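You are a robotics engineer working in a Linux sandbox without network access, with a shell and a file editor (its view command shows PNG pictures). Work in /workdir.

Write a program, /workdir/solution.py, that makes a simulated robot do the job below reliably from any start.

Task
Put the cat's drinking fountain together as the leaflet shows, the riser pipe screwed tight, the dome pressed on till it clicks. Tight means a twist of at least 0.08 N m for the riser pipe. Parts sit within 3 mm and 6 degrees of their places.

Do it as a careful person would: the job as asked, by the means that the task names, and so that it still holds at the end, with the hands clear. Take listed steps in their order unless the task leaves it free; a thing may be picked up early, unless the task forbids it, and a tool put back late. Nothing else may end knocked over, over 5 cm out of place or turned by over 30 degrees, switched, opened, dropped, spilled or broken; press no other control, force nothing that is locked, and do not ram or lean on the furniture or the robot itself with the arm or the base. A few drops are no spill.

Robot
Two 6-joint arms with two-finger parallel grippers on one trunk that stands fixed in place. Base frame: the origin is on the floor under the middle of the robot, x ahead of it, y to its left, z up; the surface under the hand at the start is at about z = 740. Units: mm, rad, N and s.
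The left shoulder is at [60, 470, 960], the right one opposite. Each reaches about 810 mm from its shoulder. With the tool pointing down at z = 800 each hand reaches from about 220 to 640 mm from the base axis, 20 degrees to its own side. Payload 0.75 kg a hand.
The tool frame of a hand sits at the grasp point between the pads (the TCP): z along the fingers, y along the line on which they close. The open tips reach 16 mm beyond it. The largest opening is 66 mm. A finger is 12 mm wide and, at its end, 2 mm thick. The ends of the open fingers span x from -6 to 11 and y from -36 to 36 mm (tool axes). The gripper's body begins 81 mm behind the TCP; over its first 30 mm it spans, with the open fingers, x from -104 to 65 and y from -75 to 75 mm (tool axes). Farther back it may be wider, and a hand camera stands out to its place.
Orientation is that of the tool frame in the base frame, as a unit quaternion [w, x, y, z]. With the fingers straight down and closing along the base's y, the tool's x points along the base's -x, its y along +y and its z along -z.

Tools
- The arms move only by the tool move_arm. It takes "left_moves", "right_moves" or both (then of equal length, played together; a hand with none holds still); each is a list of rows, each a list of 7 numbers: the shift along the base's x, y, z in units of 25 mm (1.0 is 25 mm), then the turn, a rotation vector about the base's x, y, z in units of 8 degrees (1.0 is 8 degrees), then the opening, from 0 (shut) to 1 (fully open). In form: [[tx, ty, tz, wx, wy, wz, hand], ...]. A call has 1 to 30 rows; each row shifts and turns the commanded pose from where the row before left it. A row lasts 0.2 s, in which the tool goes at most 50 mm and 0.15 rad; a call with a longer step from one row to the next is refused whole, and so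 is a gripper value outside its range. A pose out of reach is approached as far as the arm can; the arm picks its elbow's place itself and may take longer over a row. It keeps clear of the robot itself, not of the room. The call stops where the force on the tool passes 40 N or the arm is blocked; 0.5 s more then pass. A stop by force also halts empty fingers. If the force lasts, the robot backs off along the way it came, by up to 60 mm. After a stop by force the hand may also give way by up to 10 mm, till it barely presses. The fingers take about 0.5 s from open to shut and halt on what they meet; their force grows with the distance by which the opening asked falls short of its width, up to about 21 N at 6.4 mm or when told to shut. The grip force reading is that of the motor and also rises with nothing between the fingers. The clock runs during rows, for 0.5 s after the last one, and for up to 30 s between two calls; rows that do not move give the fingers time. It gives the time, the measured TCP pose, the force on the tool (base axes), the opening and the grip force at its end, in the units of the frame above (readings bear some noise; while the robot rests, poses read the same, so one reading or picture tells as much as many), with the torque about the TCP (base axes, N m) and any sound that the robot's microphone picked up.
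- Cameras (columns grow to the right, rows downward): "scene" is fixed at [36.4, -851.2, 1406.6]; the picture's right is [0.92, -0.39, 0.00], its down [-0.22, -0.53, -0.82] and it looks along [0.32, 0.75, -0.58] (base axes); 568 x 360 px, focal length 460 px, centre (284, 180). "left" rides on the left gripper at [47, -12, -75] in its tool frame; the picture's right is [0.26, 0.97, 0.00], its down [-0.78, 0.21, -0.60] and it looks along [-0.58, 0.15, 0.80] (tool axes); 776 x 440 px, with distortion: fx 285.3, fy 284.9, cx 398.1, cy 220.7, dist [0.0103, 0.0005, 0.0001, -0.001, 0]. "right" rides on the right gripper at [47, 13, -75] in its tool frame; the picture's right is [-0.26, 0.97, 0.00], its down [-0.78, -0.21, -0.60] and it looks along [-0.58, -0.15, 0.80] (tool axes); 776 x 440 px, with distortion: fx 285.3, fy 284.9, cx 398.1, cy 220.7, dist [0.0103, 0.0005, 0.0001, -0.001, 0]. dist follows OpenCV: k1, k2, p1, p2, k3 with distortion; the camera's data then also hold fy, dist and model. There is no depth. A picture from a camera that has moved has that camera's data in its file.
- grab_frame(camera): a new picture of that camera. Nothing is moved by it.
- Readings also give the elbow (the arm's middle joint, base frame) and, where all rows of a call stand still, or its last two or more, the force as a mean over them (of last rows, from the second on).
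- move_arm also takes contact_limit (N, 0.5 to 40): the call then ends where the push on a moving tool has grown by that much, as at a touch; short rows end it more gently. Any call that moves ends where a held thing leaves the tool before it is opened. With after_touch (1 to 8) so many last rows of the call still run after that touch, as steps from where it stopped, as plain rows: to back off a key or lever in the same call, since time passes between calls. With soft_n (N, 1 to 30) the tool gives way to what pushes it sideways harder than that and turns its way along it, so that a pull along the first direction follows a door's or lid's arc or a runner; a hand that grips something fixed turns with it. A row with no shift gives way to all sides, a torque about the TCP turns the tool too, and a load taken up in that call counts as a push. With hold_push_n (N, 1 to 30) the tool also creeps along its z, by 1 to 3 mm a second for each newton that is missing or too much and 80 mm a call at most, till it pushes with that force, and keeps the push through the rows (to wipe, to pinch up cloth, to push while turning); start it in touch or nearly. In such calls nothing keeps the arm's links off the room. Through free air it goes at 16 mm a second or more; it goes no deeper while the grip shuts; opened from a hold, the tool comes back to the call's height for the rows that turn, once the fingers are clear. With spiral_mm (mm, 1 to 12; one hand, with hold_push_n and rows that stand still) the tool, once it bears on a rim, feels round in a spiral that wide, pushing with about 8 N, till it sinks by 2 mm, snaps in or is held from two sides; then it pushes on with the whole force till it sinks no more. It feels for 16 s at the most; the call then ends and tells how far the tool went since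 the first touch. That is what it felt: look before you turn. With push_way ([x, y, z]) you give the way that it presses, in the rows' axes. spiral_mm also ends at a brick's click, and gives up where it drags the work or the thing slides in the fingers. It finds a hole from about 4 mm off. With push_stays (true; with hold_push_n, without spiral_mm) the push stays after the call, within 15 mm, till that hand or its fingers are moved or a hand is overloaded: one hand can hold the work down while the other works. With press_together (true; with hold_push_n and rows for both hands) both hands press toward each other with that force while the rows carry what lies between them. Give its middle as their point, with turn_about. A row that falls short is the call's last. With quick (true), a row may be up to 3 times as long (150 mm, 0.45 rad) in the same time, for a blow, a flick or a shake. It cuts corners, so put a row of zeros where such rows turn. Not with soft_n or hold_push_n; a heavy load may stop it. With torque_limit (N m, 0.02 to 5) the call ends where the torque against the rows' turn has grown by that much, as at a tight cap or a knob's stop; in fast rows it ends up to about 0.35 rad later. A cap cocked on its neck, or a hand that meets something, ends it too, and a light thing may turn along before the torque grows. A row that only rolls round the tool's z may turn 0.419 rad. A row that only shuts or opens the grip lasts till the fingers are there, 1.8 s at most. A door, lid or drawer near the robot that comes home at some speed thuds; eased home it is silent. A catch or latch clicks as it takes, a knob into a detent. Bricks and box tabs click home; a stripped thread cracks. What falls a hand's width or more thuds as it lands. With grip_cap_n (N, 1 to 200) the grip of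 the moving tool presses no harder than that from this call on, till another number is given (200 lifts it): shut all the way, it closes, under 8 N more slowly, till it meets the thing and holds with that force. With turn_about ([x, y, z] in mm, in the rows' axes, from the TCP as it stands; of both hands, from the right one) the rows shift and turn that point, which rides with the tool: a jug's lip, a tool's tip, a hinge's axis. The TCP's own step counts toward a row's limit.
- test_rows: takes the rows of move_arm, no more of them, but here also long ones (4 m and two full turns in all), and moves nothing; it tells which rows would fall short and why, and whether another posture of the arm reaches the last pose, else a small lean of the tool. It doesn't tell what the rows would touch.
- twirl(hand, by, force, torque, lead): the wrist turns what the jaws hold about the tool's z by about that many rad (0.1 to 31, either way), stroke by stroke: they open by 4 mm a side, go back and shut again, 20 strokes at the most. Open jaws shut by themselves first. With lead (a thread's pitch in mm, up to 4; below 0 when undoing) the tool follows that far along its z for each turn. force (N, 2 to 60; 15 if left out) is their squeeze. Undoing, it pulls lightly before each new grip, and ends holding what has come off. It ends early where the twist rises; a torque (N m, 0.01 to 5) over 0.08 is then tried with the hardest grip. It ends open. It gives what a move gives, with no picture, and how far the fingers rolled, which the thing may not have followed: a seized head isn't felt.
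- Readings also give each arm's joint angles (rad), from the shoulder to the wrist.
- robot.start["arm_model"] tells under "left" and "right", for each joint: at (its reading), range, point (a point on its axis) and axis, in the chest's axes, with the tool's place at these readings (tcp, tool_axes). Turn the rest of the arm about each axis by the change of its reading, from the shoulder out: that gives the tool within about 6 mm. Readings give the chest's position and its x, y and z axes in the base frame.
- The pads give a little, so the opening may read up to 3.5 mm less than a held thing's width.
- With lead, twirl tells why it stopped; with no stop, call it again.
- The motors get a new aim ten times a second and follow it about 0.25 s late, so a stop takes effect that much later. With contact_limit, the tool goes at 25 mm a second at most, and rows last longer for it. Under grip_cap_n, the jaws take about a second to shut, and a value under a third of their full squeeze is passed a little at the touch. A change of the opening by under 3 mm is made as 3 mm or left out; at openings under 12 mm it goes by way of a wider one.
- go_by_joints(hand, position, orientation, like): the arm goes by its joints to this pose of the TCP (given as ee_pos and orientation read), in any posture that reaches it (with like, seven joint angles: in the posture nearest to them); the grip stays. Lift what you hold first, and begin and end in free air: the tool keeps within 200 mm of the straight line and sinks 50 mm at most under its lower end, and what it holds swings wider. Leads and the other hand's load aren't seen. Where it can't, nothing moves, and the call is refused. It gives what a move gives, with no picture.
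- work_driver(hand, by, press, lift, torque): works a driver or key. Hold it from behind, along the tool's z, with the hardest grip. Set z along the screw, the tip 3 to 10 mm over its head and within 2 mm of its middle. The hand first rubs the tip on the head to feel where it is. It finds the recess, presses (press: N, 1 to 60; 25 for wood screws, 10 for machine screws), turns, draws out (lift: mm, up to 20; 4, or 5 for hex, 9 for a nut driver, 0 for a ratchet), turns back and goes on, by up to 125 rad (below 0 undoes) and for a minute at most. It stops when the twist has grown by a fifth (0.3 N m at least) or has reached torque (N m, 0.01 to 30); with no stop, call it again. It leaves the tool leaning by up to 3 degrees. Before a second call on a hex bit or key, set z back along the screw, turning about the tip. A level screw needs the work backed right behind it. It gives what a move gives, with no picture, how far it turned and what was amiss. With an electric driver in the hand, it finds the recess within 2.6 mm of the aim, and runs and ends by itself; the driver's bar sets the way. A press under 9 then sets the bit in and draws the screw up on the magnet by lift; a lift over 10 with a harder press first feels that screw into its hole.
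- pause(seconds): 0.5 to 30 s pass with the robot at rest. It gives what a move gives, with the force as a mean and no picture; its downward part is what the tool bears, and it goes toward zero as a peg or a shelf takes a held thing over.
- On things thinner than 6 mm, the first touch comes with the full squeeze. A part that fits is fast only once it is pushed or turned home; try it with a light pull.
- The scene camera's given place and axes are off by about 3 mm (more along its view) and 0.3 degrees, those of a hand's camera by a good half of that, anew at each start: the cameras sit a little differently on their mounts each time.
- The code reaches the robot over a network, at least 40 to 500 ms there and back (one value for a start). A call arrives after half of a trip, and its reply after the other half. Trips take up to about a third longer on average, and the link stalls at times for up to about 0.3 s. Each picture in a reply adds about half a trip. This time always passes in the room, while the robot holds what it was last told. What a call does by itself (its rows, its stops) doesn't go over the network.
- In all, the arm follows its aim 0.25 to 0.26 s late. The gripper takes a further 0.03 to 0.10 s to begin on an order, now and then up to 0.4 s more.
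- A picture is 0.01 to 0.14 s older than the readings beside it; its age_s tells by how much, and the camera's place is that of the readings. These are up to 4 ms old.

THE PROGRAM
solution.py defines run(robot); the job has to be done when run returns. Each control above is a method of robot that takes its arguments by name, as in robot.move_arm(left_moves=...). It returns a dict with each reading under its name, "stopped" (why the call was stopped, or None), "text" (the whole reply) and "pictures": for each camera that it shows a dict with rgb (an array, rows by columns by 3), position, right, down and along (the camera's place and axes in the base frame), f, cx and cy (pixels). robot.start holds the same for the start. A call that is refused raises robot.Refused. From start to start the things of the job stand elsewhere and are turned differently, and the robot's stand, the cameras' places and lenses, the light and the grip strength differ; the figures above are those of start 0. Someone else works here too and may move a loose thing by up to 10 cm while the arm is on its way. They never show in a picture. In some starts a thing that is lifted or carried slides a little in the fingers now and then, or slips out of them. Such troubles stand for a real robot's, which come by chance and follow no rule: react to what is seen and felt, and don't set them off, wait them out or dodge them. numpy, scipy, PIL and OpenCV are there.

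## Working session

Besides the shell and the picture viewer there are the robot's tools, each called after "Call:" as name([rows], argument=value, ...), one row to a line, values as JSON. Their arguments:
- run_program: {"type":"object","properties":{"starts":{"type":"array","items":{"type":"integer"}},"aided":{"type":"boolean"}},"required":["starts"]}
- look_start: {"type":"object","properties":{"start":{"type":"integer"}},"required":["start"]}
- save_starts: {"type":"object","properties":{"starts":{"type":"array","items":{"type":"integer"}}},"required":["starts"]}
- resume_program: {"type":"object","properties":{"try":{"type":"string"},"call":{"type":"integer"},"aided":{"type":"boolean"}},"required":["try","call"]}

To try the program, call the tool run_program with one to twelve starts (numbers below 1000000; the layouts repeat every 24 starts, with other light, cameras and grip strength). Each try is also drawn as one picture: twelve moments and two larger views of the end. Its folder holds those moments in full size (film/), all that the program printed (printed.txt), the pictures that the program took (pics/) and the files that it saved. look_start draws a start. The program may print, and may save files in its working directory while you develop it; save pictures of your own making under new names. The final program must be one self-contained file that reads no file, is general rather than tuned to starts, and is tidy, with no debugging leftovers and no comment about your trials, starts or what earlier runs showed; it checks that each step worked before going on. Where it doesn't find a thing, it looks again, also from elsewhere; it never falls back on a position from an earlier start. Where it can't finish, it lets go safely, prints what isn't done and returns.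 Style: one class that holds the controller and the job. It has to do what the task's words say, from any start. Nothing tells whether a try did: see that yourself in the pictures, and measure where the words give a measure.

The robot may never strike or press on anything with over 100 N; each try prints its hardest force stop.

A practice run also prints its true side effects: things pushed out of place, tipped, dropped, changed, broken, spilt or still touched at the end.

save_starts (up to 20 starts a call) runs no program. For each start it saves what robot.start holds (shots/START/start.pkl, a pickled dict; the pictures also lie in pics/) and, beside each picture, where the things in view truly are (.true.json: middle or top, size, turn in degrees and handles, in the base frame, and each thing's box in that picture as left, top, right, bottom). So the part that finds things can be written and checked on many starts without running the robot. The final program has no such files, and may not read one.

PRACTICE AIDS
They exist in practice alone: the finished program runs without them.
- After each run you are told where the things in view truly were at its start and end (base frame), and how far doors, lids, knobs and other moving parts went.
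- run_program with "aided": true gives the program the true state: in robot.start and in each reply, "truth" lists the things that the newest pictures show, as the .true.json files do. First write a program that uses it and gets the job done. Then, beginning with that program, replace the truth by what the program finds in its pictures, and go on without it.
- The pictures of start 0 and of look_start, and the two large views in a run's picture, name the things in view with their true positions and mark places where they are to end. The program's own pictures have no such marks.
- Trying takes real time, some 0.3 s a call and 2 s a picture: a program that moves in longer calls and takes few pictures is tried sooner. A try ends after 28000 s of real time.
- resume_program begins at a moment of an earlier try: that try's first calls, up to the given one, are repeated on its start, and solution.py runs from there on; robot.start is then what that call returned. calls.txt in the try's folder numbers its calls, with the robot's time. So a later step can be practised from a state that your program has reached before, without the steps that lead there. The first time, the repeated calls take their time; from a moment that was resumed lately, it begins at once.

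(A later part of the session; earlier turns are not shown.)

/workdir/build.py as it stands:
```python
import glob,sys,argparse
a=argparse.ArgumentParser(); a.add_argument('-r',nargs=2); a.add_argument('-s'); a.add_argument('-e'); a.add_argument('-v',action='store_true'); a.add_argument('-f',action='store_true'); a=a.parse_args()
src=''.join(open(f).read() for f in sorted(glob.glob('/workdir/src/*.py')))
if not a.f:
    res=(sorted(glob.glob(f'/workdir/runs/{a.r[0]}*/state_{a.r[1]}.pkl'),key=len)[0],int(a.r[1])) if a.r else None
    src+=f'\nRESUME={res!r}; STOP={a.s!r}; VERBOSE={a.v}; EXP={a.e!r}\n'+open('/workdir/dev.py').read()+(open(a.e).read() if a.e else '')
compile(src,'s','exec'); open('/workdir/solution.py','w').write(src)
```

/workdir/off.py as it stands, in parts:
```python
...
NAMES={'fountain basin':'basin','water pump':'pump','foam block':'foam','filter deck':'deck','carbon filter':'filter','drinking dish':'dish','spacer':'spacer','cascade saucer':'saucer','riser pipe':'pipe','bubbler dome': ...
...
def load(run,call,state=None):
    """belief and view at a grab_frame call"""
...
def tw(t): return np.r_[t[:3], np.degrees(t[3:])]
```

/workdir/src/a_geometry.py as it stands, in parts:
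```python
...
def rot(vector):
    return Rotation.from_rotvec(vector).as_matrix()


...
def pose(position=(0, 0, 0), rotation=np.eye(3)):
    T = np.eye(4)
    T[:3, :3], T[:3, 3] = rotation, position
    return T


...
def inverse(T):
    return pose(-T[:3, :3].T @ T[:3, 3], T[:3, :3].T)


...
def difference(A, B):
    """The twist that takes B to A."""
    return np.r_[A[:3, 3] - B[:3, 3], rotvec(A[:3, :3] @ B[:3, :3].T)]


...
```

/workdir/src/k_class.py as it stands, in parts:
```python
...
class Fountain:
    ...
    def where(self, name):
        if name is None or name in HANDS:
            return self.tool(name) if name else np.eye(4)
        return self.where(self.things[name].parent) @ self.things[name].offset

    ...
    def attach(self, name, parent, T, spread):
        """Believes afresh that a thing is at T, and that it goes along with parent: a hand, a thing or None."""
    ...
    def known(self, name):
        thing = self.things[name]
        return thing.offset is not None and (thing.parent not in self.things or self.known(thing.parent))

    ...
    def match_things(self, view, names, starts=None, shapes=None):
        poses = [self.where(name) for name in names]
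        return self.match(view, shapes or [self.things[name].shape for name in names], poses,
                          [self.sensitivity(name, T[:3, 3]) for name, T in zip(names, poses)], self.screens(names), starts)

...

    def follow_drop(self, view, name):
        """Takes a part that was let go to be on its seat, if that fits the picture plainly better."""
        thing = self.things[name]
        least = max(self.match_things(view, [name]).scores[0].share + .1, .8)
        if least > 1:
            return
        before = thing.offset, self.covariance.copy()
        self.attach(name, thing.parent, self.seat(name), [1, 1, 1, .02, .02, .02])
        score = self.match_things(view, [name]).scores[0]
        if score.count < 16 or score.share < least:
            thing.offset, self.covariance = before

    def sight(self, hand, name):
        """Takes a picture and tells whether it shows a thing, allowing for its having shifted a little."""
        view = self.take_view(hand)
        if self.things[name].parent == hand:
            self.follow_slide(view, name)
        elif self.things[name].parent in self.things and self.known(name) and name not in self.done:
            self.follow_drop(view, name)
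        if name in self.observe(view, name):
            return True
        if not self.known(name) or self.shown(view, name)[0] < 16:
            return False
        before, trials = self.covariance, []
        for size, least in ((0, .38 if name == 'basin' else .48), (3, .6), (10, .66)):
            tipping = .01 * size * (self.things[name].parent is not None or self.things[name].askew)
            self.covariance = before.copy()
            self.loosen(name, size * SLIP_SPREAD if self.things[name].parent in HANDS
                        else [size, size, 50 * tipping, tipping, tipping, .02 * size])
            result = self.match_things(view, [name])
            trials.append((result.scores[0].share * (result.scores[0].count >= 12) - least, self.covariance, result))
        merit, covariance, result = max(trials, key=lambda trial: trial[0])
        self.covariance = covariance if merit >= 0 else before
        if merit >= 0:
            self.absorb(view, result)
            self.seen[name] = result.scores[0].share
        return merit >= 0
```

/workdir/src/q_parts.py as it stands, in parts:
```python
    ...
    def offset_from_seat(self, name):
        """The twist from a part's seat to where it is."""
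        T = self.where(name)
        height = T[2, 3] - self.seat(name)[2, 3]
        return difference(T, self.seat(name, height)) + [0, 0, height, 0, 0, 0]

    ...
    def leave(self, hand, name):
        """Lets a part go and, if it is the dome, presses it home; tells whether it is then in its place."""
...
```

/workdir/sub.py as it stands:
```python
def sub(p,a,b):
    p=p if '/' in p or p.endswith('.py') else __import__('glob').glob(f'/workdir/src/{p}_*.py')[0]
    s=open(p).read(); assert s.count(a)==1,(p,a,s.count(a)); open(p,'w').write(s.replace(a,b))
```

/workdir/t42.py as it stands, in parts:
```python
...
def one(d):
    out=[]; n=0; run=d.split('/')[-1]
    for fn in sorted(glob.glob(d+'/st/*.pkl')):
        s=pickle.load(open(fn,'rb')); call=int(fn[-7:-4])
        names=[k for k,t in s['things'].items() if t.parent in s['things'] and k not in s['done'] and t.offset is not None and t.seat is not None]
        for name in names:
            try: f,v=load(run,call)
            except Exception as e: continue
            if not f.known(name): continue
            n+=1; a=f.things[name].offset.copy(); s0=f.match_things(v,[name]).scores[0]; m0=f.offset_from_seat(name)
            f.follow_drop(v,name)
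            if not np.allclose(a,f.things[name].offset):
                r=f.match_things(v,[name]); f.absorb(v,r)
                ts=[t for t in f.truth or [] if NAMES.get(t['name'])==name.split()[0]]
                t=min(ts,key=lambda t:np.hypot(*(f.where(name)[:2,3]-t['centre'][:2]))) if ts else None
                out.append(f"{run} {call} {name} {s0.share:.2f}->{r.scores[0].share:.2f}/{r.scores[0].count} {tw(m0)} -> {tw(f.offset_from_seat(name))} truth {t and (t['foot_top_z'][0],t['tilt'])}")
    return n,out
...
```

```bash
cd /workdir; export OMP_NUM_THREADS=1; cat > t46.py <<'E'
from off import *
import os
from multiprocessing import Pool
def one(d):
    out=[]; run=d.split('/')[-1]
    for fn in sorted(glob.glob(d+'/st/*.pkl')):
        s=pickle.load(open(fn,'rb')); call=int(fn[-7:-4])
        names=[k for k,t in s['things'].items() if t.parent in s['things'] and k not in s['done'] and t.offset is not None and t.seat is not None and k!='pipe']
        for name in names:
            try: f,v=load(run,call)
            except Exception as e: continue
            if not f.known(name): continue
            th=f.things[name]; s0=f.match_things(v,[name]).scores[0]; m0=f.offset_from_seat(name)
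            ts=[t for t in f.truth or [] if NAMES.get(t['name'])==name.split()[0]]
            t=min(ts,key=lambda t:np.hypot(*(f.where(name)[:2,3]-t['centre'][:2]))) if ts else None
            seat=f.seat(name); line=f"{run} {call} {name} {s0.share:.2f}/{s0.count} z{m0[2]:.0f} truth {t and (t['centre'][2],t['tilt'])}\n"
            r=th.shape.radius
            f.attach(name,th.parent,seat,[2,2,4,.15,.15,.05])
            tilt=min(.25,7/r)
            for k,(lift,turn) in enumerate([(0,(0,0,0))]+[(4.5,tilt*np.array(w)) for w in ((1,0,0),(-1,0,0),(0,1,0),(0,-1,0))]+[(8,(0,0,0))]):
                res=f.match_things(v,[name],[seat@pose((0,0,lift),rot(np.array(turn,float)))])
                T=v.pose@inverse(res.camera)@res.poses[0]
                line+=f"      {k} {res.scores[0].share:.2f}/{res.scores[0].count} S{res.surprise:.0f} {tw(difference(T,seat))}\n"
            out.append(line)
    return out
if __name__=='__main__':
    ds=[d for r in sys.argv[1:] for d in sorted(glob.glob(f'/workdir/runs/{r}*')) if os.path.exists(d+'/log.pkl')]
    for r in Pool(2).map(one,ds):
        for l in r: print(l,end='')
E
python t46.py 057_start135 056_start131 | grep -A6 -E "pump|foam" | head -120; grep -n "def fit" -A40 src/c_vision.py
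```

```text
057_start135 55 pump 0.38/124 z33 truth (771.0, 14)
      0 0.87/102 S7 [ 0.4 -1.   9.5 -1.1 -7.3 -0. ]
      1 0.41/87 S1 [-0.2 -1.3 -2.5  3.1  5.6 -0.2]
      2 0.51/104 S2 [ 1.3  0.7  2.3 -7.3 -4.5 -0.8]
      3 0.59/101 S2 [ 1.  -0.3  5.2  0.7 -2.8  0.5]
      4 0.53/101 S3 [-1.4 -1.5  3.8 -1.  -9.1  0.3]
      5 0.94/93 S6 [ 2.5 -1.3  5.5 -2.2 -8.9 -2.5]
057_start135 75 foam 1 0.40/48 z38 truth (768.0, 6)
      0 0.96/28 S3 [ 0.2  0.1  6.8  0.3 -2.  -0.1]
      1 0.96/28 S3 [ 0.   0.3  6.8  0.6 -1.8  0. ]
      2 0.96/28 S2 [ 0.9 -0.9  4.8 -3.2 -2.5 -0.9]
      3 0.96/28 S3 [ 0.2  0.1  6.8  0.2 -2.  -0.1]
      4 0.96/28 S3 [ 0.2  0.1  6.7  0.2 -2.  -0.1]
      5 0.96/28 S3 [ 0.1  0.1  6.8  0.3 -2.  -0.1]
057_start135 77 foam 1 0.10/39 z38 truth (768.0, 6)
      0 1.00/21 S1 [-0.2 -0.3  2.2 -3.3 -4.2 -0.8]
      1 1.00/21 S1 [-0.5  0.5  3.9 -0.4 -4.3 -0.6]
      2 1.00/21 S1 [-0.2 -0.3  2.2 -3.3 -4.2 -0.9]
      3 1.00/31 S3 [ 2.4 -0.2  0.7 -3.8 -8.8 -0.5]
      4 1.00/31 S4 [  2.5  -0.1   3.   -2.6 -10.1  -0.6]
      5 1.00/22 S2 [ 0.2  0.4  4.2 -0.7 -5.9 -0.5]
057_start135 102 foam 2 0.73/48 z35 truth (765.0, 17)
      0 0.50/28 S2 [-1.4 -0.2  2.4 -0.4 -8.7  0.4]
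      1 0.46/26 S0 [-0.7  0.1  1.2  0.1 -3.3 -0.1]
      2 0.50/28 S2 [-1.4 -0.2  2.4 -0.3 -8.7  0.2]
      3 1.00/43 S6 [ -1.5  -0.4   5.2  -0.5 -15.7  -0. ]
      4 0.48/27 S0 [-1.  -0.1  1.7 -0.5 -2.1 -0.3]
      5 0.58/31 S3 [-2.2 -0.4  3.6 -0.7 -8.7  0. ]
057_start135 104 foam 2 0.49/39 z35 truth (765.0, 17)
      0 0.55/22 S1 [-1.1 -0.2  2.3  0.2 -7.4 -0.5]
      1 0.55/22 S1 [-1.  -0.1  1.7  0.4 -5.8 -0.3]
      2 0.55/22 S1 [-1.1 -0.2  2.3  0.2 -7.3 -0.5]
      3 1.00/25 S4 [ -1.1  -0.5   4.1  -0.  -13.3  -0.5]
      4 0.55/22 S1 [-1.  -0.2  2.3  0.3 -7.3 -0.5]
      5 0.55/22 S1 [-1.  -0.2  2.3  0.3 -7.3 -0.5]
057_start135 111 foam 2 0.16/56 z35 truth (765.0, 17)
      0 0.75/32 S2 [-0.5 -0.9  4.9 -2.8 -2.  -1. ]
      1 0.75/32 S2 [-0.5 -0.9  4.8 -2.9 -1.9 -1. ]
      2 0.75/32 S2 [-0.5 -0.9  4.9 -2.9 -1.9 -1. ]
      3 1.00/32 S3 [ -0.7   0.4   4.1   0.6 -12.6  -0.5]
      4 0.75/32 S2 [-0.5 -0.9  4.8 -2.9 -1.9 -1. ]
      5 0.75/32 S2 [-0.5 -0.9  4.9 -2.8 -1.9 -1. ]
056_start131 89 pump 0.39/120 z35 truth (771.0, 13)
      0 0.99/96 S2 [-1.   1.2  2.5 -5.7  6.6 -0.2]
      1 0.46/84 S1 [ 0.2  0.4 -1.3 -7.3 -1.1  0.4]
      2 0.67/96 S3 [ 2.  -1.8  2.2 -9.8  2.4  0.3]
      3 0.42/104 S5 [-1.2 -1.   7.6  4.1 -7.6  1.1]
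      4 0.98/96 S2 [-0.9  1.2  2.7 -5.8  6.6 -0.1]
      5 0.99/96 S2 [-1.   1.2  2.5 -5.7  6.6 -0.2]
056_start131 91 pump 0.95/79 z-0 truth (771.0, 13)
      0 0.99/79 S2 [-0.7  0.6  3.1 -6.2  6.9 -0.6]
      1 1.00/79 S2 [-0.8  0.4  3.  -6.4  7.1 -0.6]
      2 0.99/79 S2 [-0.7  0.6  3.1 -6.2  6.9 -0.6]
      3 0.44/84 S6 [-1.5 -1.7  6.2  8.  -8.6  2.4]
      4 0.99/79 S2 [-0.6  0.8  3.  -5.6  6.8 -0.6]
      5 1.00/79 S2 [-0.7  0.4  3.  -6.4  6.9 -0.6]
056_start131 95 pump 0.97/89 z0 truth (771.0, 13)
      0 0.63/87 S6 [ 1.2  1.2  9.1  0.6 -6.3 -0.6]
      1 0.90/79 S2 [-0.1  1.5  1.9 -6.7  7.2 -0.3]
      2 0.53/76 S1 [-0.3  3.   2.4  5.5  4.3  0. ]
      3 0.46/87 S5 [-3.3 -3.7  7.6  2.  -6.7 -0.9]
      4 0.98/89 S2 [ 0.   1.3  1.6 -7.1  7.  -0.7]
      5 0.96/91 S7 [-4.6  0.   7.9 -7.7 12.5 -0.3]
056_start131 98 pump 0.91/143 z2 truth (771.0, 13)
      0 0.52/143 S5 [-1.7  0.6  8.1  1.8  0.4 -0.2]
      1 0.35/141 S4 [ -1.6   0.8   5.8 -10.5  -0.2  -0.6]
      2 0.50/151 S9 [-1.   0.9 10.4  5.1  9.3 -0.6]
      3 0.44/140 S5 [-1.6 -1.6  7.1  4.1 -5.8 -0.4]
      4 0.99/145 S4 [-0.3 -0.8  5.5 -9.1  7.8 -0.3]
      5 0.57/145 S11 [ 2.8  2.1 10.9  3.5 -7.2 -0.8]
056_start131 100 pump 0.96/181 z3 truth (771.0, 13)
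      0 0.48/161 S3 [-1.3 -0.9  5.  -0.1  1.6  1.6]
      1 0.31/169 S5 [ -0.5   1.5   5.3 -11.   -5.4  -1.6]
      2 0.44/188 S9 [-2.3  0.6  8.5  5.4 13.1 -0.3]
      3 0.38/173 S2 [-0.4 -0.9  1.   8.1 -7.7 -1. ]
      4 0.95/182 S2 [ 0.4 -0.1  3.8 -7.7  6.1 -0.3]
      5 0.50/187 S9 [-0.9  2.8  8.5  6.5 -0.4  3.5]
056_start131 119 pump 0.93/105 z-0 truth (766.0, 0)
      0 0.97/106 S1 [-0.1  1.9  1.6  3.2 -0.5 -0.8]
      1 0.30/108 S2 [-1.   1.8  0.5 -6.  -6.7 -1.4]
      2 0.56/120 S6 [-2.1  0.8  8.   2.8  4.6 -0.4]
      3 0.46/121 S4 [-2.8 -1.7  3.   6.1 -4.8  0.1]
      4 0.45/130 S8 [ 2.   2.7  9.3 -3.8 -2.2 -0.3]
      5 0.95/107 S1 [ 0.   1.9  1.5  3.3 -0.7 -0.8]
056_start131 148 foam 1 0.39/46 z35 truth (761.0, 0)
      0 0.89/27 S0 [ 0.3 -0.4 -1.1  0.2 -1.5 -0. ]
      1 0.89/27 S0 [ 0.2 -0.4 -1.1  0.3 -1.5 -0.1]
      2 0.89/27 S0 [ 0.3 -0.4 -1.1  0.2 -1.6 -0. ]
      3 0.50/36 S7 [-3.7 -3.7  3.3 -1.8  0.6 -0. ]
      4 0.89/27 S0 [ 0.2 -0.3 -1.   0.3 -1.4 -0.1]
      5 0.89/27 S0 [ 0.2 -0.3 -1.1  0.4 -1.4 -0.1]
056_start131 150 foam 1 0.39/36 z35 truth (761.0, 0)
      0 0.95/21 S0 [-0.4  0.1 -1.1  0.3 -1.2 -0.5]
      1 0.95/21 S0 [-0.4  0.  -1.1  0.3 -1.3 -0.5]
      2 0.95/21 S0 [-0.4  0.1 -1.1  0.3 -1.3 -0.5]
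      3 0.57/30 S6 [-3.3 -3.5  0.9 -1.9  0.2 -0.1]
      4 0.95/21 S0 [-0.4  0.1 -1.1  0.3 -1.2 -0.5]
      5 0.91/22 S0 [-0.4  0.1 -1.1  0.4 -1.3 -0.5]
056_start131 155 foam 1 0.38/42 z35 truth (761.0, 0)
      0 1.00/23 S0 [-0.3  0.1 -2.  -0.8 -0.4 -0.7]
      1 1.00/23 S0 [-0.3  0.2 -2.  -0.8 -0.5 -0.7]
      2 1.00/23 S0 [ 0.2  0.4 -2.  -0.2 -1.5 -0.8]
      3 0.45/22 S0 [-0.2 -0.1 -2.5 -0.8 -1.  -0.1]
      4 1.00/23 S0 [-0.3  0.2 -1.9 -0.7 -0.4 -0.7]
      5 1.00/23 S0 [-0.4  0.2 -1.9 -0.7 -0.3 -0.7]
056_start131 159 foam 1 0.19/57 z34 truth (761.0, 0)
      0 1.00/31 S0 [ 0.7 -0.4 -1.1 -1.1  0.6  0. ]
      1 1.00/31 S0 [ 0.7 -0.4 -1.1 -1.2  0.6  0. ]
      2 1.00/30 S0 [ 0.7 -0.7 -1.1 -1.7  0.5 -0.1]
      3 1.00/31 S0 [ 0.7 -0.4 -1.  -1.1  0.5  0.1]
      4 1.00/30 S0 [ 0.7 -0.7 -1.1 -1.7  0.6 -0.1]
      5 1.00/30 S0 [ 0.7 -0.7 -1.1 -1.7  0.6 -0.1]
056_start131 161 foam 1 0.90/51 z-0 truth (761.0, 0)
      0 0.90/51 S0 [ 0.7 -0.5 -0.  -0.3 -0.5 -0.1]
      1 0.62/50 S1 [-1.8  1.3  0.  -0.5  0.1  0.3]
      2 0.90/50 S0 [ 0.6 -0.4  0.1  0.  -0.5  0.1]
      3 0.90/51 S0 [ 0.6 -0.5  0.  -0.3 -0.4 -0. ]
      4 0.90/51 S0 [ 0.6 -0.5  0.  -0.3 -0.4 -0. ]
      5 0.92/50 S0 [ 0.6 -0.5 -0.  -0.4 -0.3  0.1]
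056_start131 182 foam 1 0.97/32 z0 truth (761.0, 0)
198:def fit(view, shapes, expected, starts, covariance, screens, reaches=(7, 5, 3.5, 2.5, 2)):
199-    """Fits the camera and the shapes to the picture, given the covariance of their twists from where they are expected.
200-
201-    Gives the poses, the picture's information (matrix and vector), and for each shape how many points
202-    were in sight and the share of them that met an edge."""
203-    camera = view.pose
204-    expected, poses = [camera] + expected, [camera] + starts
205-    twists = np.concatenate([difference(a, b) for a, b in zip(poses, expected)])
206-    for reach in reaches:
207-        carried = poses[0] @ inverse(camera)
208-        matches = []
209-        for k, shape in enumerate(shapes, 1):
210-            cover = [(other, carried @ place, margin) for other, place, margin in screens]
211-            cover += [(other, poses[j], 1.) for j, other in enumerate(shapes, 1) if j != k]
212-            found = [find_edges(view, shape, poses[k], cover, reach)]
213-            if reach < 4:
214-                found.append(find_dots(view, shape, poses[k], cover))
215-            matches.append([np.concatenate(column) for column in zip(*found)])
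216-        for cutoff in (1.5 * reach, reach, max(.7 * reach, 1.5)):
217-            matrix, vector, scores = np.zeros_like(covariance), np.zeros(len(covariance)), []
218-            for k, (points, normals, pixels, weights, trust) in enumerate(matches, 1):
219-                points = transform(poses[k], points)
220-                miss = ((pixels - project(view, transform(inverse(view.pose), points))) * normals).sum(1)
221-                trust = trust * weights * np.maximum(1 - (miss / cutoff) ** 2, 0) ** 2 / (.5 * reach) ** 2
222-                J = np.zeros((len(points), len(covariance)))
223-                J[:, :6] = -pixel_rates(view, points, normals, poses[0][:3, 3])
224-                J[:, 6 * k:6 * k + 6] = pixel_rates(view, points, normals, poses[k][:3, 3])
225-                matrix += J.T @ (J * trust[:, None])
226-                vector += J.T @ (trust * (miss + J @ twists))
227-                met = (np.abs(miss) < 1.2) & (weights > .2)
228-                scores.append(Record(count=len(points), share=met.sum() / max(len(points), 1)))
229-            twists = covariance @ np.linalg.solve(np.eye(len(covariance)) + matrix @ covariance, vector)
230-            poses = [nudged(T, twist) for T, twist in zip(expected, twists.reshape(-1, 6))]
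231-            view.pose = poses[0]
232-    view.pose = camera
233-    surprise = twists @ np.linalg.solve(covariance, twists)
234-    return Record(poses=poses[1:], camera=poses[0], matrix=matrix, vector=vector, scores=scores, surprise=surprise)
235-
236-
237-def blobs(view, shape, screens, count):
238-    """Places on the table and within reach where the shape's mark shows, the plainest first."""
```

```bash
cd /workdir; export OMP_NUM_THREADS=1; cp src/k_class.py old/k_class_before_multistart.py; grep -n "^def pose" -A8 src/a_geometry.py; python - <<'E'
from sub import sub
old=open('src/k_class.py').read()
a=old.index('    def follow_drop'); b=old.index('    def sight')
sub('k', old[a:b], '''    def follow_drop(self, view, name):
        """Finds a part that has dropped from where it was let go: onto its seat, or askew on the seat's rim."""
        thing = self.things[name]
        least = max(self.match_things(view, [name]).scores[0].share + .1, .8)
        if least > 1:
            return
        before, trials = (thing.offset, self.covariance.copy()), []
        firm, tilt = np.array([1, 1, 1, .02, .02, .02]), min(.2, 6 / thing.shape.radius)
        for lift, x, y in (0, 0, 0), (5, 0, 0), (5, tilt, 0), (5, -tilt, 0), (5, 0, tilt), (5, 0, -tilt):
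            T = self.seat(name, lift) @ pose((0, 0, 0), rot((x, y, 0)))
            self.attach(name, thing.parent, T, firm * (2, 2, 4, 7, 7, 2) if lift else firm)
            result = self.match_things(view, [name], [T])
            merit = result.scores[0].share * (result.scores[0].count >= 16) - .01 * lift
            trials.append((merit, view.pose @ inverse(result.camera) @ result.poses[0]))
        merit, T = max(trials, key=lambda trial: trial[0])
        thing.offset, self.covariance = before
        if merit >= least:
            self.attach(name, thing.parent, T, firm)

''')
E
sed -i "s/truth {t and (t\['foot_top_z'\]\[0\],t\['tilt'\])}/truth {t and (t['centre'][2],t['tilt'])}/" t42.py; time python t42.py 056 057 055
```

```text
40:def pose(position=(0, 0, 0), rotation=np.eye(3)):
41-    T = np.eye(4)
42-    T[:3, :3], T[:3, 3] = rotation, position
43-    return T
44-
45-
46-def upright(x, y, z, yaw=0.):
47-    return pose((x, y, z), rot_z(yaw))
48-
7 136 views
056_start124 54 pump 0.55->0.91/85 [ 2.6 -3.4 37.1 -0.9 -0.5  0.2] -> [ 0.   0.5  0.8  1.   0.7 -0.4] truth (766.0, 0)
056_start124 76 foam 1 0.38->0.96/26 [ 1.2 -1.8 36.1 -0.9 -0.4 -0.7] -> [-0.1  0.3 -0.2  0.  -0.  -0.1] truth (761.0, 0)
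056_start124 78 foam 1 0.44->0.95/21 [ 1.2 -1.8 36.1 -0.9 -0.4 -0.7] -> [-0.4  0.2  0.1  0.1 -0.3 -0.1] truth (761.0, 0)
056_start124 85 foam 1 0.44->0.91/23 [  1.2  -1.8  36.1  -0.9   1.4 179.3] -> [-1.6  0.8 -1.6  0.6  2.6 -0.3] truth (761.0, 0)
056_start124 91 foam 1 0.38->0.93/30 [  1.2  -1.8  36.1  -0.9   1.4 179.3] -> [-0.9 -0.8 -0.5  0.4 -0.3  0.3] truth (761.0, 0)
056_start124 145 foam 2 0.33->1.00/24 [ 0.  -2.2 33.8 -0.1 -0.1  0. ] -> [-0.3 -0.2 -1.  -0.1 -0.1 -0. ] truth (761.0, 0)
056_start124 147 foam 2 0.36->1.00/20 [ 0.  -2.2 33.8 -0.1 -0.1  0. ] -> [-0.  -0.4 -0.4  0.2 -0.1  0.1] truth (761.0, 0)
056_start124 150 foam 2 0.45->1.00/22 [ 0.  -2.2 33.8 -0.1 -0.1  0. ] -> [-1.  -0.7 -0.3  0.   0.  -0.1] truth (761.0, 0)
056_start124 152 foam 2 0.36->0.97/29 [ 0.  -2.2 33.8 -0.1 -0.1  0. ] -> [-0.1 -0.7 -0.1  0.3 -0.   0.6] truth (761.0, 0)
056_start124 303 deck 0.22->1.00/252 [-0.2  0.3 43.8 -0.  -0.1 -0.1] -> [-0.7 -0.4  0.1  0.5 -0.2  0.1] truth (790.0, 0)
056_start124 325 filter 1 0.17->1.00/160 [-0.2 -3.2 31.7 -0.5  0.  -0.2] -> [ 0.7 -2.9  2.6 -3.2  0.6  0.4] truth (796.0, 3)
056_start124 380 filter 2 0.14->1.00/158 [ 1.5 -0.7 31.9 -0.4 -0.3  0.1] -> [ 0.4 -0.4  0.7 -1.7  0.2 -0.4] truth (795.0, 2)
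056_start124 420 dish 0.09->0.80/309 [ 1.8  3.3 32.6  0.1 -0.1 -0.1] -> [ 0.4  0.2  0.2 -0.3  0.   0.9] truth (809.0, 0)
056_start124 450 spacer 0.47->0.84/37 [-11.8 -16.2  62.5   7.   -6.8   1.8] -> [-0.2  1.  -1.3 -0.1  0.6  0.1] truth (833.0, 0)
056_start124 507 saucer 0.12->0.97/119 [-0.3 -0.8 44.9 -0.1 -0.1  0. ] -> [-0.1 -0.6  0.6  0.7  0.2 -0.1] truth (853.0, 0)
056_start124 531 dome 0.51->1.00/57 [-2.1 -0.5 31.  -0.5  0.5  0.2] -> [ 0.3 -0.   0.9 -0.1  0.1 -0. ] truth (876.0, 0)
056_start131 89 pump 0.39->0.99/96 [-1.1 -2.7 35.1 -0.4  0.1  0.2] -> [-1.   1.2  2.9 -5.7  6.8 -0.2] truth (771.0, 13)
056_start131 148 foam 1 0.39->0.89/27 [-0.  -3.  35.4 -0.5  0.1  0.5] -> [-0.2 -0.3 -0.4 -0.  -0.3 -0.2] truth (761.0, 0)
056_start131 150 foam 1 0.39->0.91/22 [-0.  -3.  35.4 -0.5  0.1  0.5] -> [-0.7  0.  -0.3 -0.1 -0.4 -0.5] truth (761.0, 0)
056_start131 155 foam 1 0.38->0.74/23 [-0.  -3.  35.4 -0.5  0.1  0.5] -> [-0.7  0.4 -0.5  0.2  0.2 -0.4] truth (761.0, 0)
056_start131 159 foam 1 0.19->1.00/31 [-4.2 -7.2 33.5  2.2 -2.7  0.4] -> [ 0.7 -0.2 -0.7 -0.3  0.1  0.1] truth (761.0, 0)
056_start131 209 foam 2 0.37->0.96/25 [ 0.6 -0.7 35.7 -0.   0.2  0.2] -> [-0.7  0.1 -0.   0.1 -0.1 -0.2] truth (761.0, 0)
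056_start131 211 foam 2 0.41->0.95/21 [ 0.6 -0.7 35.7 -0.   0.2  0.2] -> [-0.6  0.  -0.2  0.  -0.2 -0.3] truth (761.0, 0)
056_start131 213 foam 2 0.44->0.96/23 [   0.6   -0.7   35.7   -0.4    0.4 -179.8] -> [-0.4  0.4 -0.2 -0.  -0.2 -0.1] truth (761.0, 0)
056_start131 216 foam 2 0.36->0.90/31 [   0.6   -0.7   35.7   -0.4    0.4 -179.8] -> [ 0.  -0.7 -0.3  0.4  0.  -0.6] truth (761.0, 0)
056_start131 374 deck 0.23->0.97/366 [ 1.4  1.7 44.5  0.1 -0.2  0.2] -> [0.7 0.  0.4 0.2 0.2 0.5] truth (790.0, 0)
056_start131 402 filter 1 0.08->0.92/125 [-1.1 -2.4 30.4 -0.   0.3  0. ] -> [-1.4  0.3  2.7 -0.5  0.2  0.1] truth (797.0, 1)
056_start131 428 filter 2 0.17->0.99/160 [ 2.4 -2.4 31.8 -0.2 -0.2  0.1] -> [ 0.8  1.   2.1  3.3 -3.2  0.2] truth (796.0, 6)
056_start131 491 dish 0.25->0.80/331 [-0.3  0.4 32.5  0.7 -0.2 -0.1] -> [ 0.6  0.  -0.9  0.3 -0.6 -0.1] truth (809.0, 0)
056_start131 521 spacer 0.15->0.81/36 [ 0.7  0.4 65.4  0.3 -0.3  0.2] -> [ 0.   0.1 -0.7  0.3  0.1 -0.1] truth (833.0, 0)
056_start131 545 saucer 0.13->0.97/118 [-1.2 -0.6 46.4  0.   0.1  0. ] -> [-0.7  0.1  0.9 -0.6 -0.2 -0.1] truth (853.0, 0)
056_start131 573 dome 0.24->0.91/56 [ 0.4  2.4 39.6  0.6 -0.9  0.2] -> [-0.8 -0.2  0.7  0.1  0.3  0.1] truth (875.0, 0)
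056_start140 83 pump 0.44->0.90/91 [-0.2  1.  31.3  0.4  0.   0.3] -> [-1.5  0.8  5.6  0.  -1.  -0.1] truth (766.0, 0)
056_start140 103 foam 1 0.40->0.96/26 [-1.4  1.2 31.8 -0.1  0.1  0.1] -> [ 0.6  0.5  0.1 -0.1  0.2  0. ] truth (761.0, 0)
056_start140 105 foam 1 0.63->1.00/21 [-9.1  3.3 30.8 -0.4 -1.6  0.1] -> [ 0.9  0.5  0.  -0.2  0.3 -0.1] truth (761.0, 0)
056_start140 170 foam 1 0.48->1.00/29 [ 2.2 -1.5 -2.8 -0.2 -0.5  0.4] -> [-0.2  0.2 -0.  -0.2  0.   0.1] truth (761.0, 0)
056_start140 200 foam 2 0.04->0.96/25 [ 0.5 -3.7 35.8 -1.  -0.8 -0.1] -> [ 0.3 -0.4 -0.3  0.4  0.  -0. ] truth (761.0, 0)
056_start140 202 foam 2 0.03->0.95/20 [ 0.6 -3.7 35.8 -1.  -0.8 -0.1] -> [ 0.1 -0.5 -0.3  0.2  0.1 -0.2] truth (761.0, 0)
056_start140 207 foam 2 0.45->1.00/23 [  0.6  -3.7  35.8  -1.1   1.8 179.9] -> [-1.4  0.4 -0.4  0.1 -0.3 -0.1] truth (761.0, 0)
056_start140 212 foam 2 0.61->1.00/29 [  0.6  -3.7  35.8  -1.1   1.8 179.9] -> [ 1.6 -0.4 -0.3  0.1  0.5 -0.1] truth (761.0, 0)
056_start140 214 foam 2 0.44->1.00/37 [  3.8  -3.4  34.9   2.3   0.3 179.8] -> [-0.2 -0.2  0.4 -0.5  0.1 -0.3] truth (761.0, 0)
057_start126 71 pump 0.33->0.84/101 [-0.3  1.8 33.1  0.4  0.2  0. ] -> [ -1.1  -0.1   9.    0.8 -10.1   0.6] truth (771.0, 13)
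057_start126 73 pump 0.78->0.96/81 [-8.8 -3.  21.  -2.3 -2.5  0.1] -> [-3.5 -0.2 11.6  0.2 -6.2 -0.2] truth (771.0, 13)
057_start126 79 pump 0.46->0.89/143 [-9.4 -2.8 19.2 -3.5 -1.  -0.3] -> [  1.3   0.7   6.5   1.2 -12.   -0.1] truth (771.0, 13)
057_start126 85 pump 0.63->0.94/85 [ -9.6  -2.9  19.3  -2.    5.5 179.7] -> [ -1.4   4.4   5.9   7.2 -10.1   1. ] truth (771.0, 13)
057_start126 89 pump 0.51->0.89/130 [ -9.6  -2.9  19.3  -2.    5.5 179.7] -> [ 2.2  0.2  6.5 -1.8 -9.9  0.1] truth (771.0, 13)
057_start126 91 pump 0.56->0.98/164 [ -2.1  -2.4  16.8  -1.8   4.2 179.1] -> [  0.9   0.4   5.2   0.1 -11.8   0.2] truth (771.0, 13)
057_start126 147 foam 1 0.38->0.93/27 [ 2.5  0.3 35.3 -0.2 -0.  -0. ] -> [-0.2  0.1 -0.4 -0.2  0.  -0.7] truth (761.0, 0)
057_start126 173 foam 2 0.09->0.96/25 [ 3.4 -3.2 40.3 -0.1 -0.5  0.5] -> [-0.2  0.3 -0.2  0.1 -0.1 -0.1] truth (761.0, 0)
057_start126 322 deck 0.20->0.94/405 [-3.1  2.9 43.6  0.9  0.6 -0.1] -> [-0.9 -0.   0.4  0.5 -0.2 -0.1] truth (790.0, 0)
057_start126 345 filter 1 0.14->1.00/162 [ 0.5 -2.6 30.9 -0.6  0.2 -0.1] -> [-0.1 -0.9  1.3 -0.9 -0.1  0.3] truth (795.0, 1)
057_start126 366 filter 2 0.13->1.00/164 [ 1.2 -2.4 31.2 -0.3 -0.1  0.1] -> [ 0.1  0.   0.9  1.4 -0.4  0.4] truth (794.0, 1)
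057_start126 408 dish 0.20->0.81/435 [ 0.7  0.1 32.9 -0.1 -0.1  0.3] -> [ 0.  -0.5  0.9  0.1  0.3  0.1] truth (809.0, 0)
057_start126 442 spacer 0.10->0.88/33 [-1.3 -1.6 63.7 -0.3  0.2  0.4] -> [-0.7  0.6 -0.8 -0.9 -0.5 -0.1] truth (833.0, 0)
057_start126 466 saucer 0.10->1.00/116 [ 2.6  0.2 45.1  0.4 -0.3  0.1] -> [ 0.5  0.2  0.7  1.2  0.8 -0. ] truth (853.0, 0)
057_start126 490 dome 0.33->0.95/56 [ 0.9 -1.8 36.7 -0.2 -0.1  0.1] -> [ 0.3 -0.2  1.3 -0.4  0.5  0.1] truth (875.0, 0)
057_start135 55 pump 0.38->0.85/88 [ 2.3 -1.7 33.3 -0.5  0.3 -0.3] -> [-0.9  0.2  0.2 -0.5 -2.  -0.9] truth (771.0, 14)
057_start135 75 foam 1 0.40->0.96/28 [ 0.5 -0.2 38.4 -0.  -0.1  0.2] -> [ 0.   0.2  7.8  0.6 -2.3 -0. ] truth (768.0, 6)
057_start135 77 foam 1 0.10->0.95/22 [ 0.5 -0.2 38.4 -0.  -0.1  0.2] -> [-1.4  0.8  0.7 -0.3 -0.7 -0.2] truth (768.0, 6)
057_start135 102 foam 2 0.73->1.00/43 [ 1.1  0.5 35.2  0.6 -0.1  0.1] -> [ -1.4  -0.4   5.7  -0.5 -15.6  -0.1] truth (765.0, 17)
057_start135 104 foam 2 0.49->1.00/26 [ 4.3 -0.5 35.   0.8 -1.  -0.4] -> [ -0.   -0.4   5.3  -0.  -15.4  -0.5] truth (765.0, 17)
057_start135 111 foam 2 0.16->1.00/32 [ 4.8  3.6 35.5 -1.2 -6.1 -0.2] -> [ -0.7   0.5   4.4   0.8 -13.   -0.5] truth (765.0, 17)
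057_start140 81 pump 0.43->0.89/89 [ 0.8 -0.8 31.   0.7  0.6 -0.1] -> [-1.1 -0.3  7.  -0.7 -0.7 -0.1] truth (766.0, 0)
057_start140 87 pump 0.74->0.92/111 [-6.6  0.4 17.5 -1.7  4.9 -0.6] -> [ 0.1  0.5  3.2 -0.3 -0.9 -0.1] truth (766.0, 0)
057_start140 132 foam 1 0.04->0.92/26 [ 0.5 -3.6 40.4 -0.9 -0.3 -0. ] -> [ 0.4 -0.  -0.3 -0.1  0.1 -0.2] truth (761.0, 0)
real	0m9.706s
user	0m18.491s
sys	0m0.363s
```

```bash
cd /workdir; export OMP_NUM_THREADS=1; python - <<'E'
from sub import sub
sub('q', "elif self.leave(hand, name) and name != 'pipe':", "elif self.leave(hand, name) and name not in ('pump', 'pipe'):")
sub('q', '''"""Goes at a part till it is fitted; one that slips is sought on its seat if it was over it, or else anew."""''',
 '''"""Goes at a part till it is fitted. One that slips is sought on its seat if it was over it, or else anew;
        the pump and the pipe are then always fitted again."""''')
E
ls runs | cut -c1-3 | uniq | tail -20 | tr '\n' ' '; for r in 040 041 042 043 044 045 046 047 048 049 050 051 052; do echo -n "$r:$(ls -d runs/${r}_*/st 2>/dev/null | wc -l) "; done; echo; time python t42.py 043 044 045 046 047 048 2>&1 | tail -30
```

```text
038 039 040 041 042 043 044 045 046 047 048 049 050 051 052 053 054 055 056 057 040:1 041:4 042:6 043:12 044:1 045:12 046:0 047:1 048:12 049:0 050:0 051:1 052:0 
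38 695 views
045_start90 356 spacer 0.74->0.96/45 [ 0.3 -0.4 -0.7  0.  -0.1  0.1] -> [ 0.3 -0.1 -0.9 -0.7  0.1  0.1] truth (833.0, 0)
048_start107 59 pump 0.76->0.92/89 [ 0.3 -1.1  1.8 -0.3  0.2  0.5] -> [-0.8  0.9  0.5  2.6  1.5 -2.5] truth (766.0, 0)
real	0m36.389s
user	1m6.445s
sys	0m2.276s
```

```bash
cd /workdir; grep -n -E "TEST|slipped|off seat|===|can't|truth (pump|foam)" runs/057_start140/log.txt | sed -n 1,70p | cut -c1-150
```

```text
48:=== basin at call 31, t 65.7
60:   [44] move_arm None ["right hand out of reach, approached as far as the arm can: row 1 (row 1: the arm can't take that pose from this posture; sh
78:      truth pump [477.0, 124.0, 764.0] [744.0, 785.0] -83.0 0 err [ 1.9  2.9 -0. ] 1.5
79:=== pump at call 59, t 131.1
94:      truth pump [473.0, 126.0, 816.0] [795.0, 837.0] -83.0 1 err [ 1.7  3.8 -0.6] 0.8
95:=== put pump at call 70, t 151.0
100:      pump off seat [-0.3  0.7  9.4  0.6  0.2 -0.1]
101:TEST RELEASE pump
105:the pump slipped out of the fingers
106:      pump off seat [ 0.8 -0.8 31.   0.7  0.6 -0.1]
112:      pump off seat [-6.6  0.3 17.2 -1.8  3.8 -0.2]
115:      pump off seat [-6.6  0.4 17.5 -1.7  4.9 -0.6]
128:      truth pump [307.0, -10.0, 823.0] [802.0, 844.0] -37.0 0 err [2.9 1.4 2.5] 0.7
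129:=== put pump at call 94, t 187.4
140:      pump off seat [-0.5  0.8  1.4  0.5 -0.1  0.2]
146:      pump off seat [-0.4  0.2  2.8  0.  -0.3  0.6]
148:      truth pump [306.0, -9.0, 766.0] [746.0, 787.0] -36.0 0 err [ 2.8  1.8 -0.1] 0.5
149:      truth foam 1 [422.0, 164.0, 759.0] [744.0, 774.0] -143.0 0 err [1.8 2.9 0.5] 0.8
150:=== foam 1 at call 108, t 211.0
163:      truth pump [306.0, -9.0, 766.0] [746.0, 787.0] -36.0 0 err [ 2.7  2.  -0.1] 0.5
164:      truth foam 1 [423.0, 164.0, 819.0] [804.0, 834.0] -143.0 1 err [2.5 1.7 0.5] 0.4
165:=== put foam 1 at call 117, t 227.9
170:      foam 1 off seat [-1.2 -1.7 11.9  0.   0.2 -0.1]
173:      foam 1 off seat [-1.  -1.5 12.2 -0.3  0.  -0.2]
176:      foam 1 off seat [-1.1 -0.2 12.4  0.   0.1 -0.2]
177:TEST RELEASE foam 1
181:the foam 1 slipped out of the fingers
182:      foam 1 off seat [ 0.5 -3.6 40.4 -0.9 -0.3 -0. ]
187:      foam 1 off seat [ 0.4 -0.   0.   0.   0.2 -0.2]
188:      truth pump [306.0, -9.0, 766.0] [746.0, 787.0] -36.0 0 err [3.5 1.6 0.3] 0.5
189:      truth foam 1 [334.0, -29.0, 761.0] [746.0, 776.0] 143.0 0 err [ 3.3  1.6 -0. ] 0.8
190:      truth foam 2 [409.0, 107.0, 759.0] [744.0, 774.0] -85.0 0 err [1.9 3.1 0.3] 0.9
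191:=== foam 2 at call 132, t 251.9
204:      truth pump [306.0, -9.0, 766.0] [746.0, 787.0] -36.0 0 err [3.5 1.4 0.3] 0.5
205:      truth foam 1 [334.0, -29.0, 761.0] [746.0, 776.0] 143.0 0 err [ 3.3  1.4 -0. ] 0.8
206:      truth foam 2 [406.0, 110.0, 817.0] [802.0, 832.0] -85.0 0 err [1.5 2.6 0.4] 0.6
207:=== put foam 2 at call 142, t 269.7
212:      foam 2 off seat [-0.4 -0.7 11.3 -0.1 -0.2 -0. ]
213:TEST RELEASE foam 2
217:the foam 2 slipped out of the fingers
218:      foam 2 off seat [-0.7 -0.1 34.1 -0.1 -0.  -0.1]
224:      foam 2 off seat [-21.8  17.8  35.1   2.7   5.   -0.2]
228:      foam 2 off seat [-21.2  17.1  33.    4.7   7.3  -0.1]
342:I can't find the foam 2
348:      truth pump [306.0, -9.0, 766.0] [746.0, 787.0] -36.0 0 err [3.9 1.5 0.3] 0.3
349:      truth foam 1 [334.0, -29.0, 761.0] [746.0, 776.0] 143.0 0 err [ 3.9  1.  -0. ] 0.4
350:=== end at call 272, t 491.0
```

```bash
cd /workdir; export OMP_NUM_THREADS=1; python build.py -f; python lint.py | cut -c1-200; cp solution.py old/final_3.py; md5sum solution.py; wc solution.py; grep -n -E "Dev|EXP|pickle|open\(|truth" solution.py
```

```text
long make_shapes 56
long fit 36
['SAG = np.array([0, 2.3, 1.8, 7, 7, 0]) / 1000               # rad per N m of weight', 'COMPLIANCE = np.array([9, 9.5, 10, 7, 25, 73]) / 1000       # rad per N m in the force readings', 'SLACK = np.a
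90b1999fa7906546fdfeeba23bd7cb30  solution.py
 1616 10429 85809 solution.py
```

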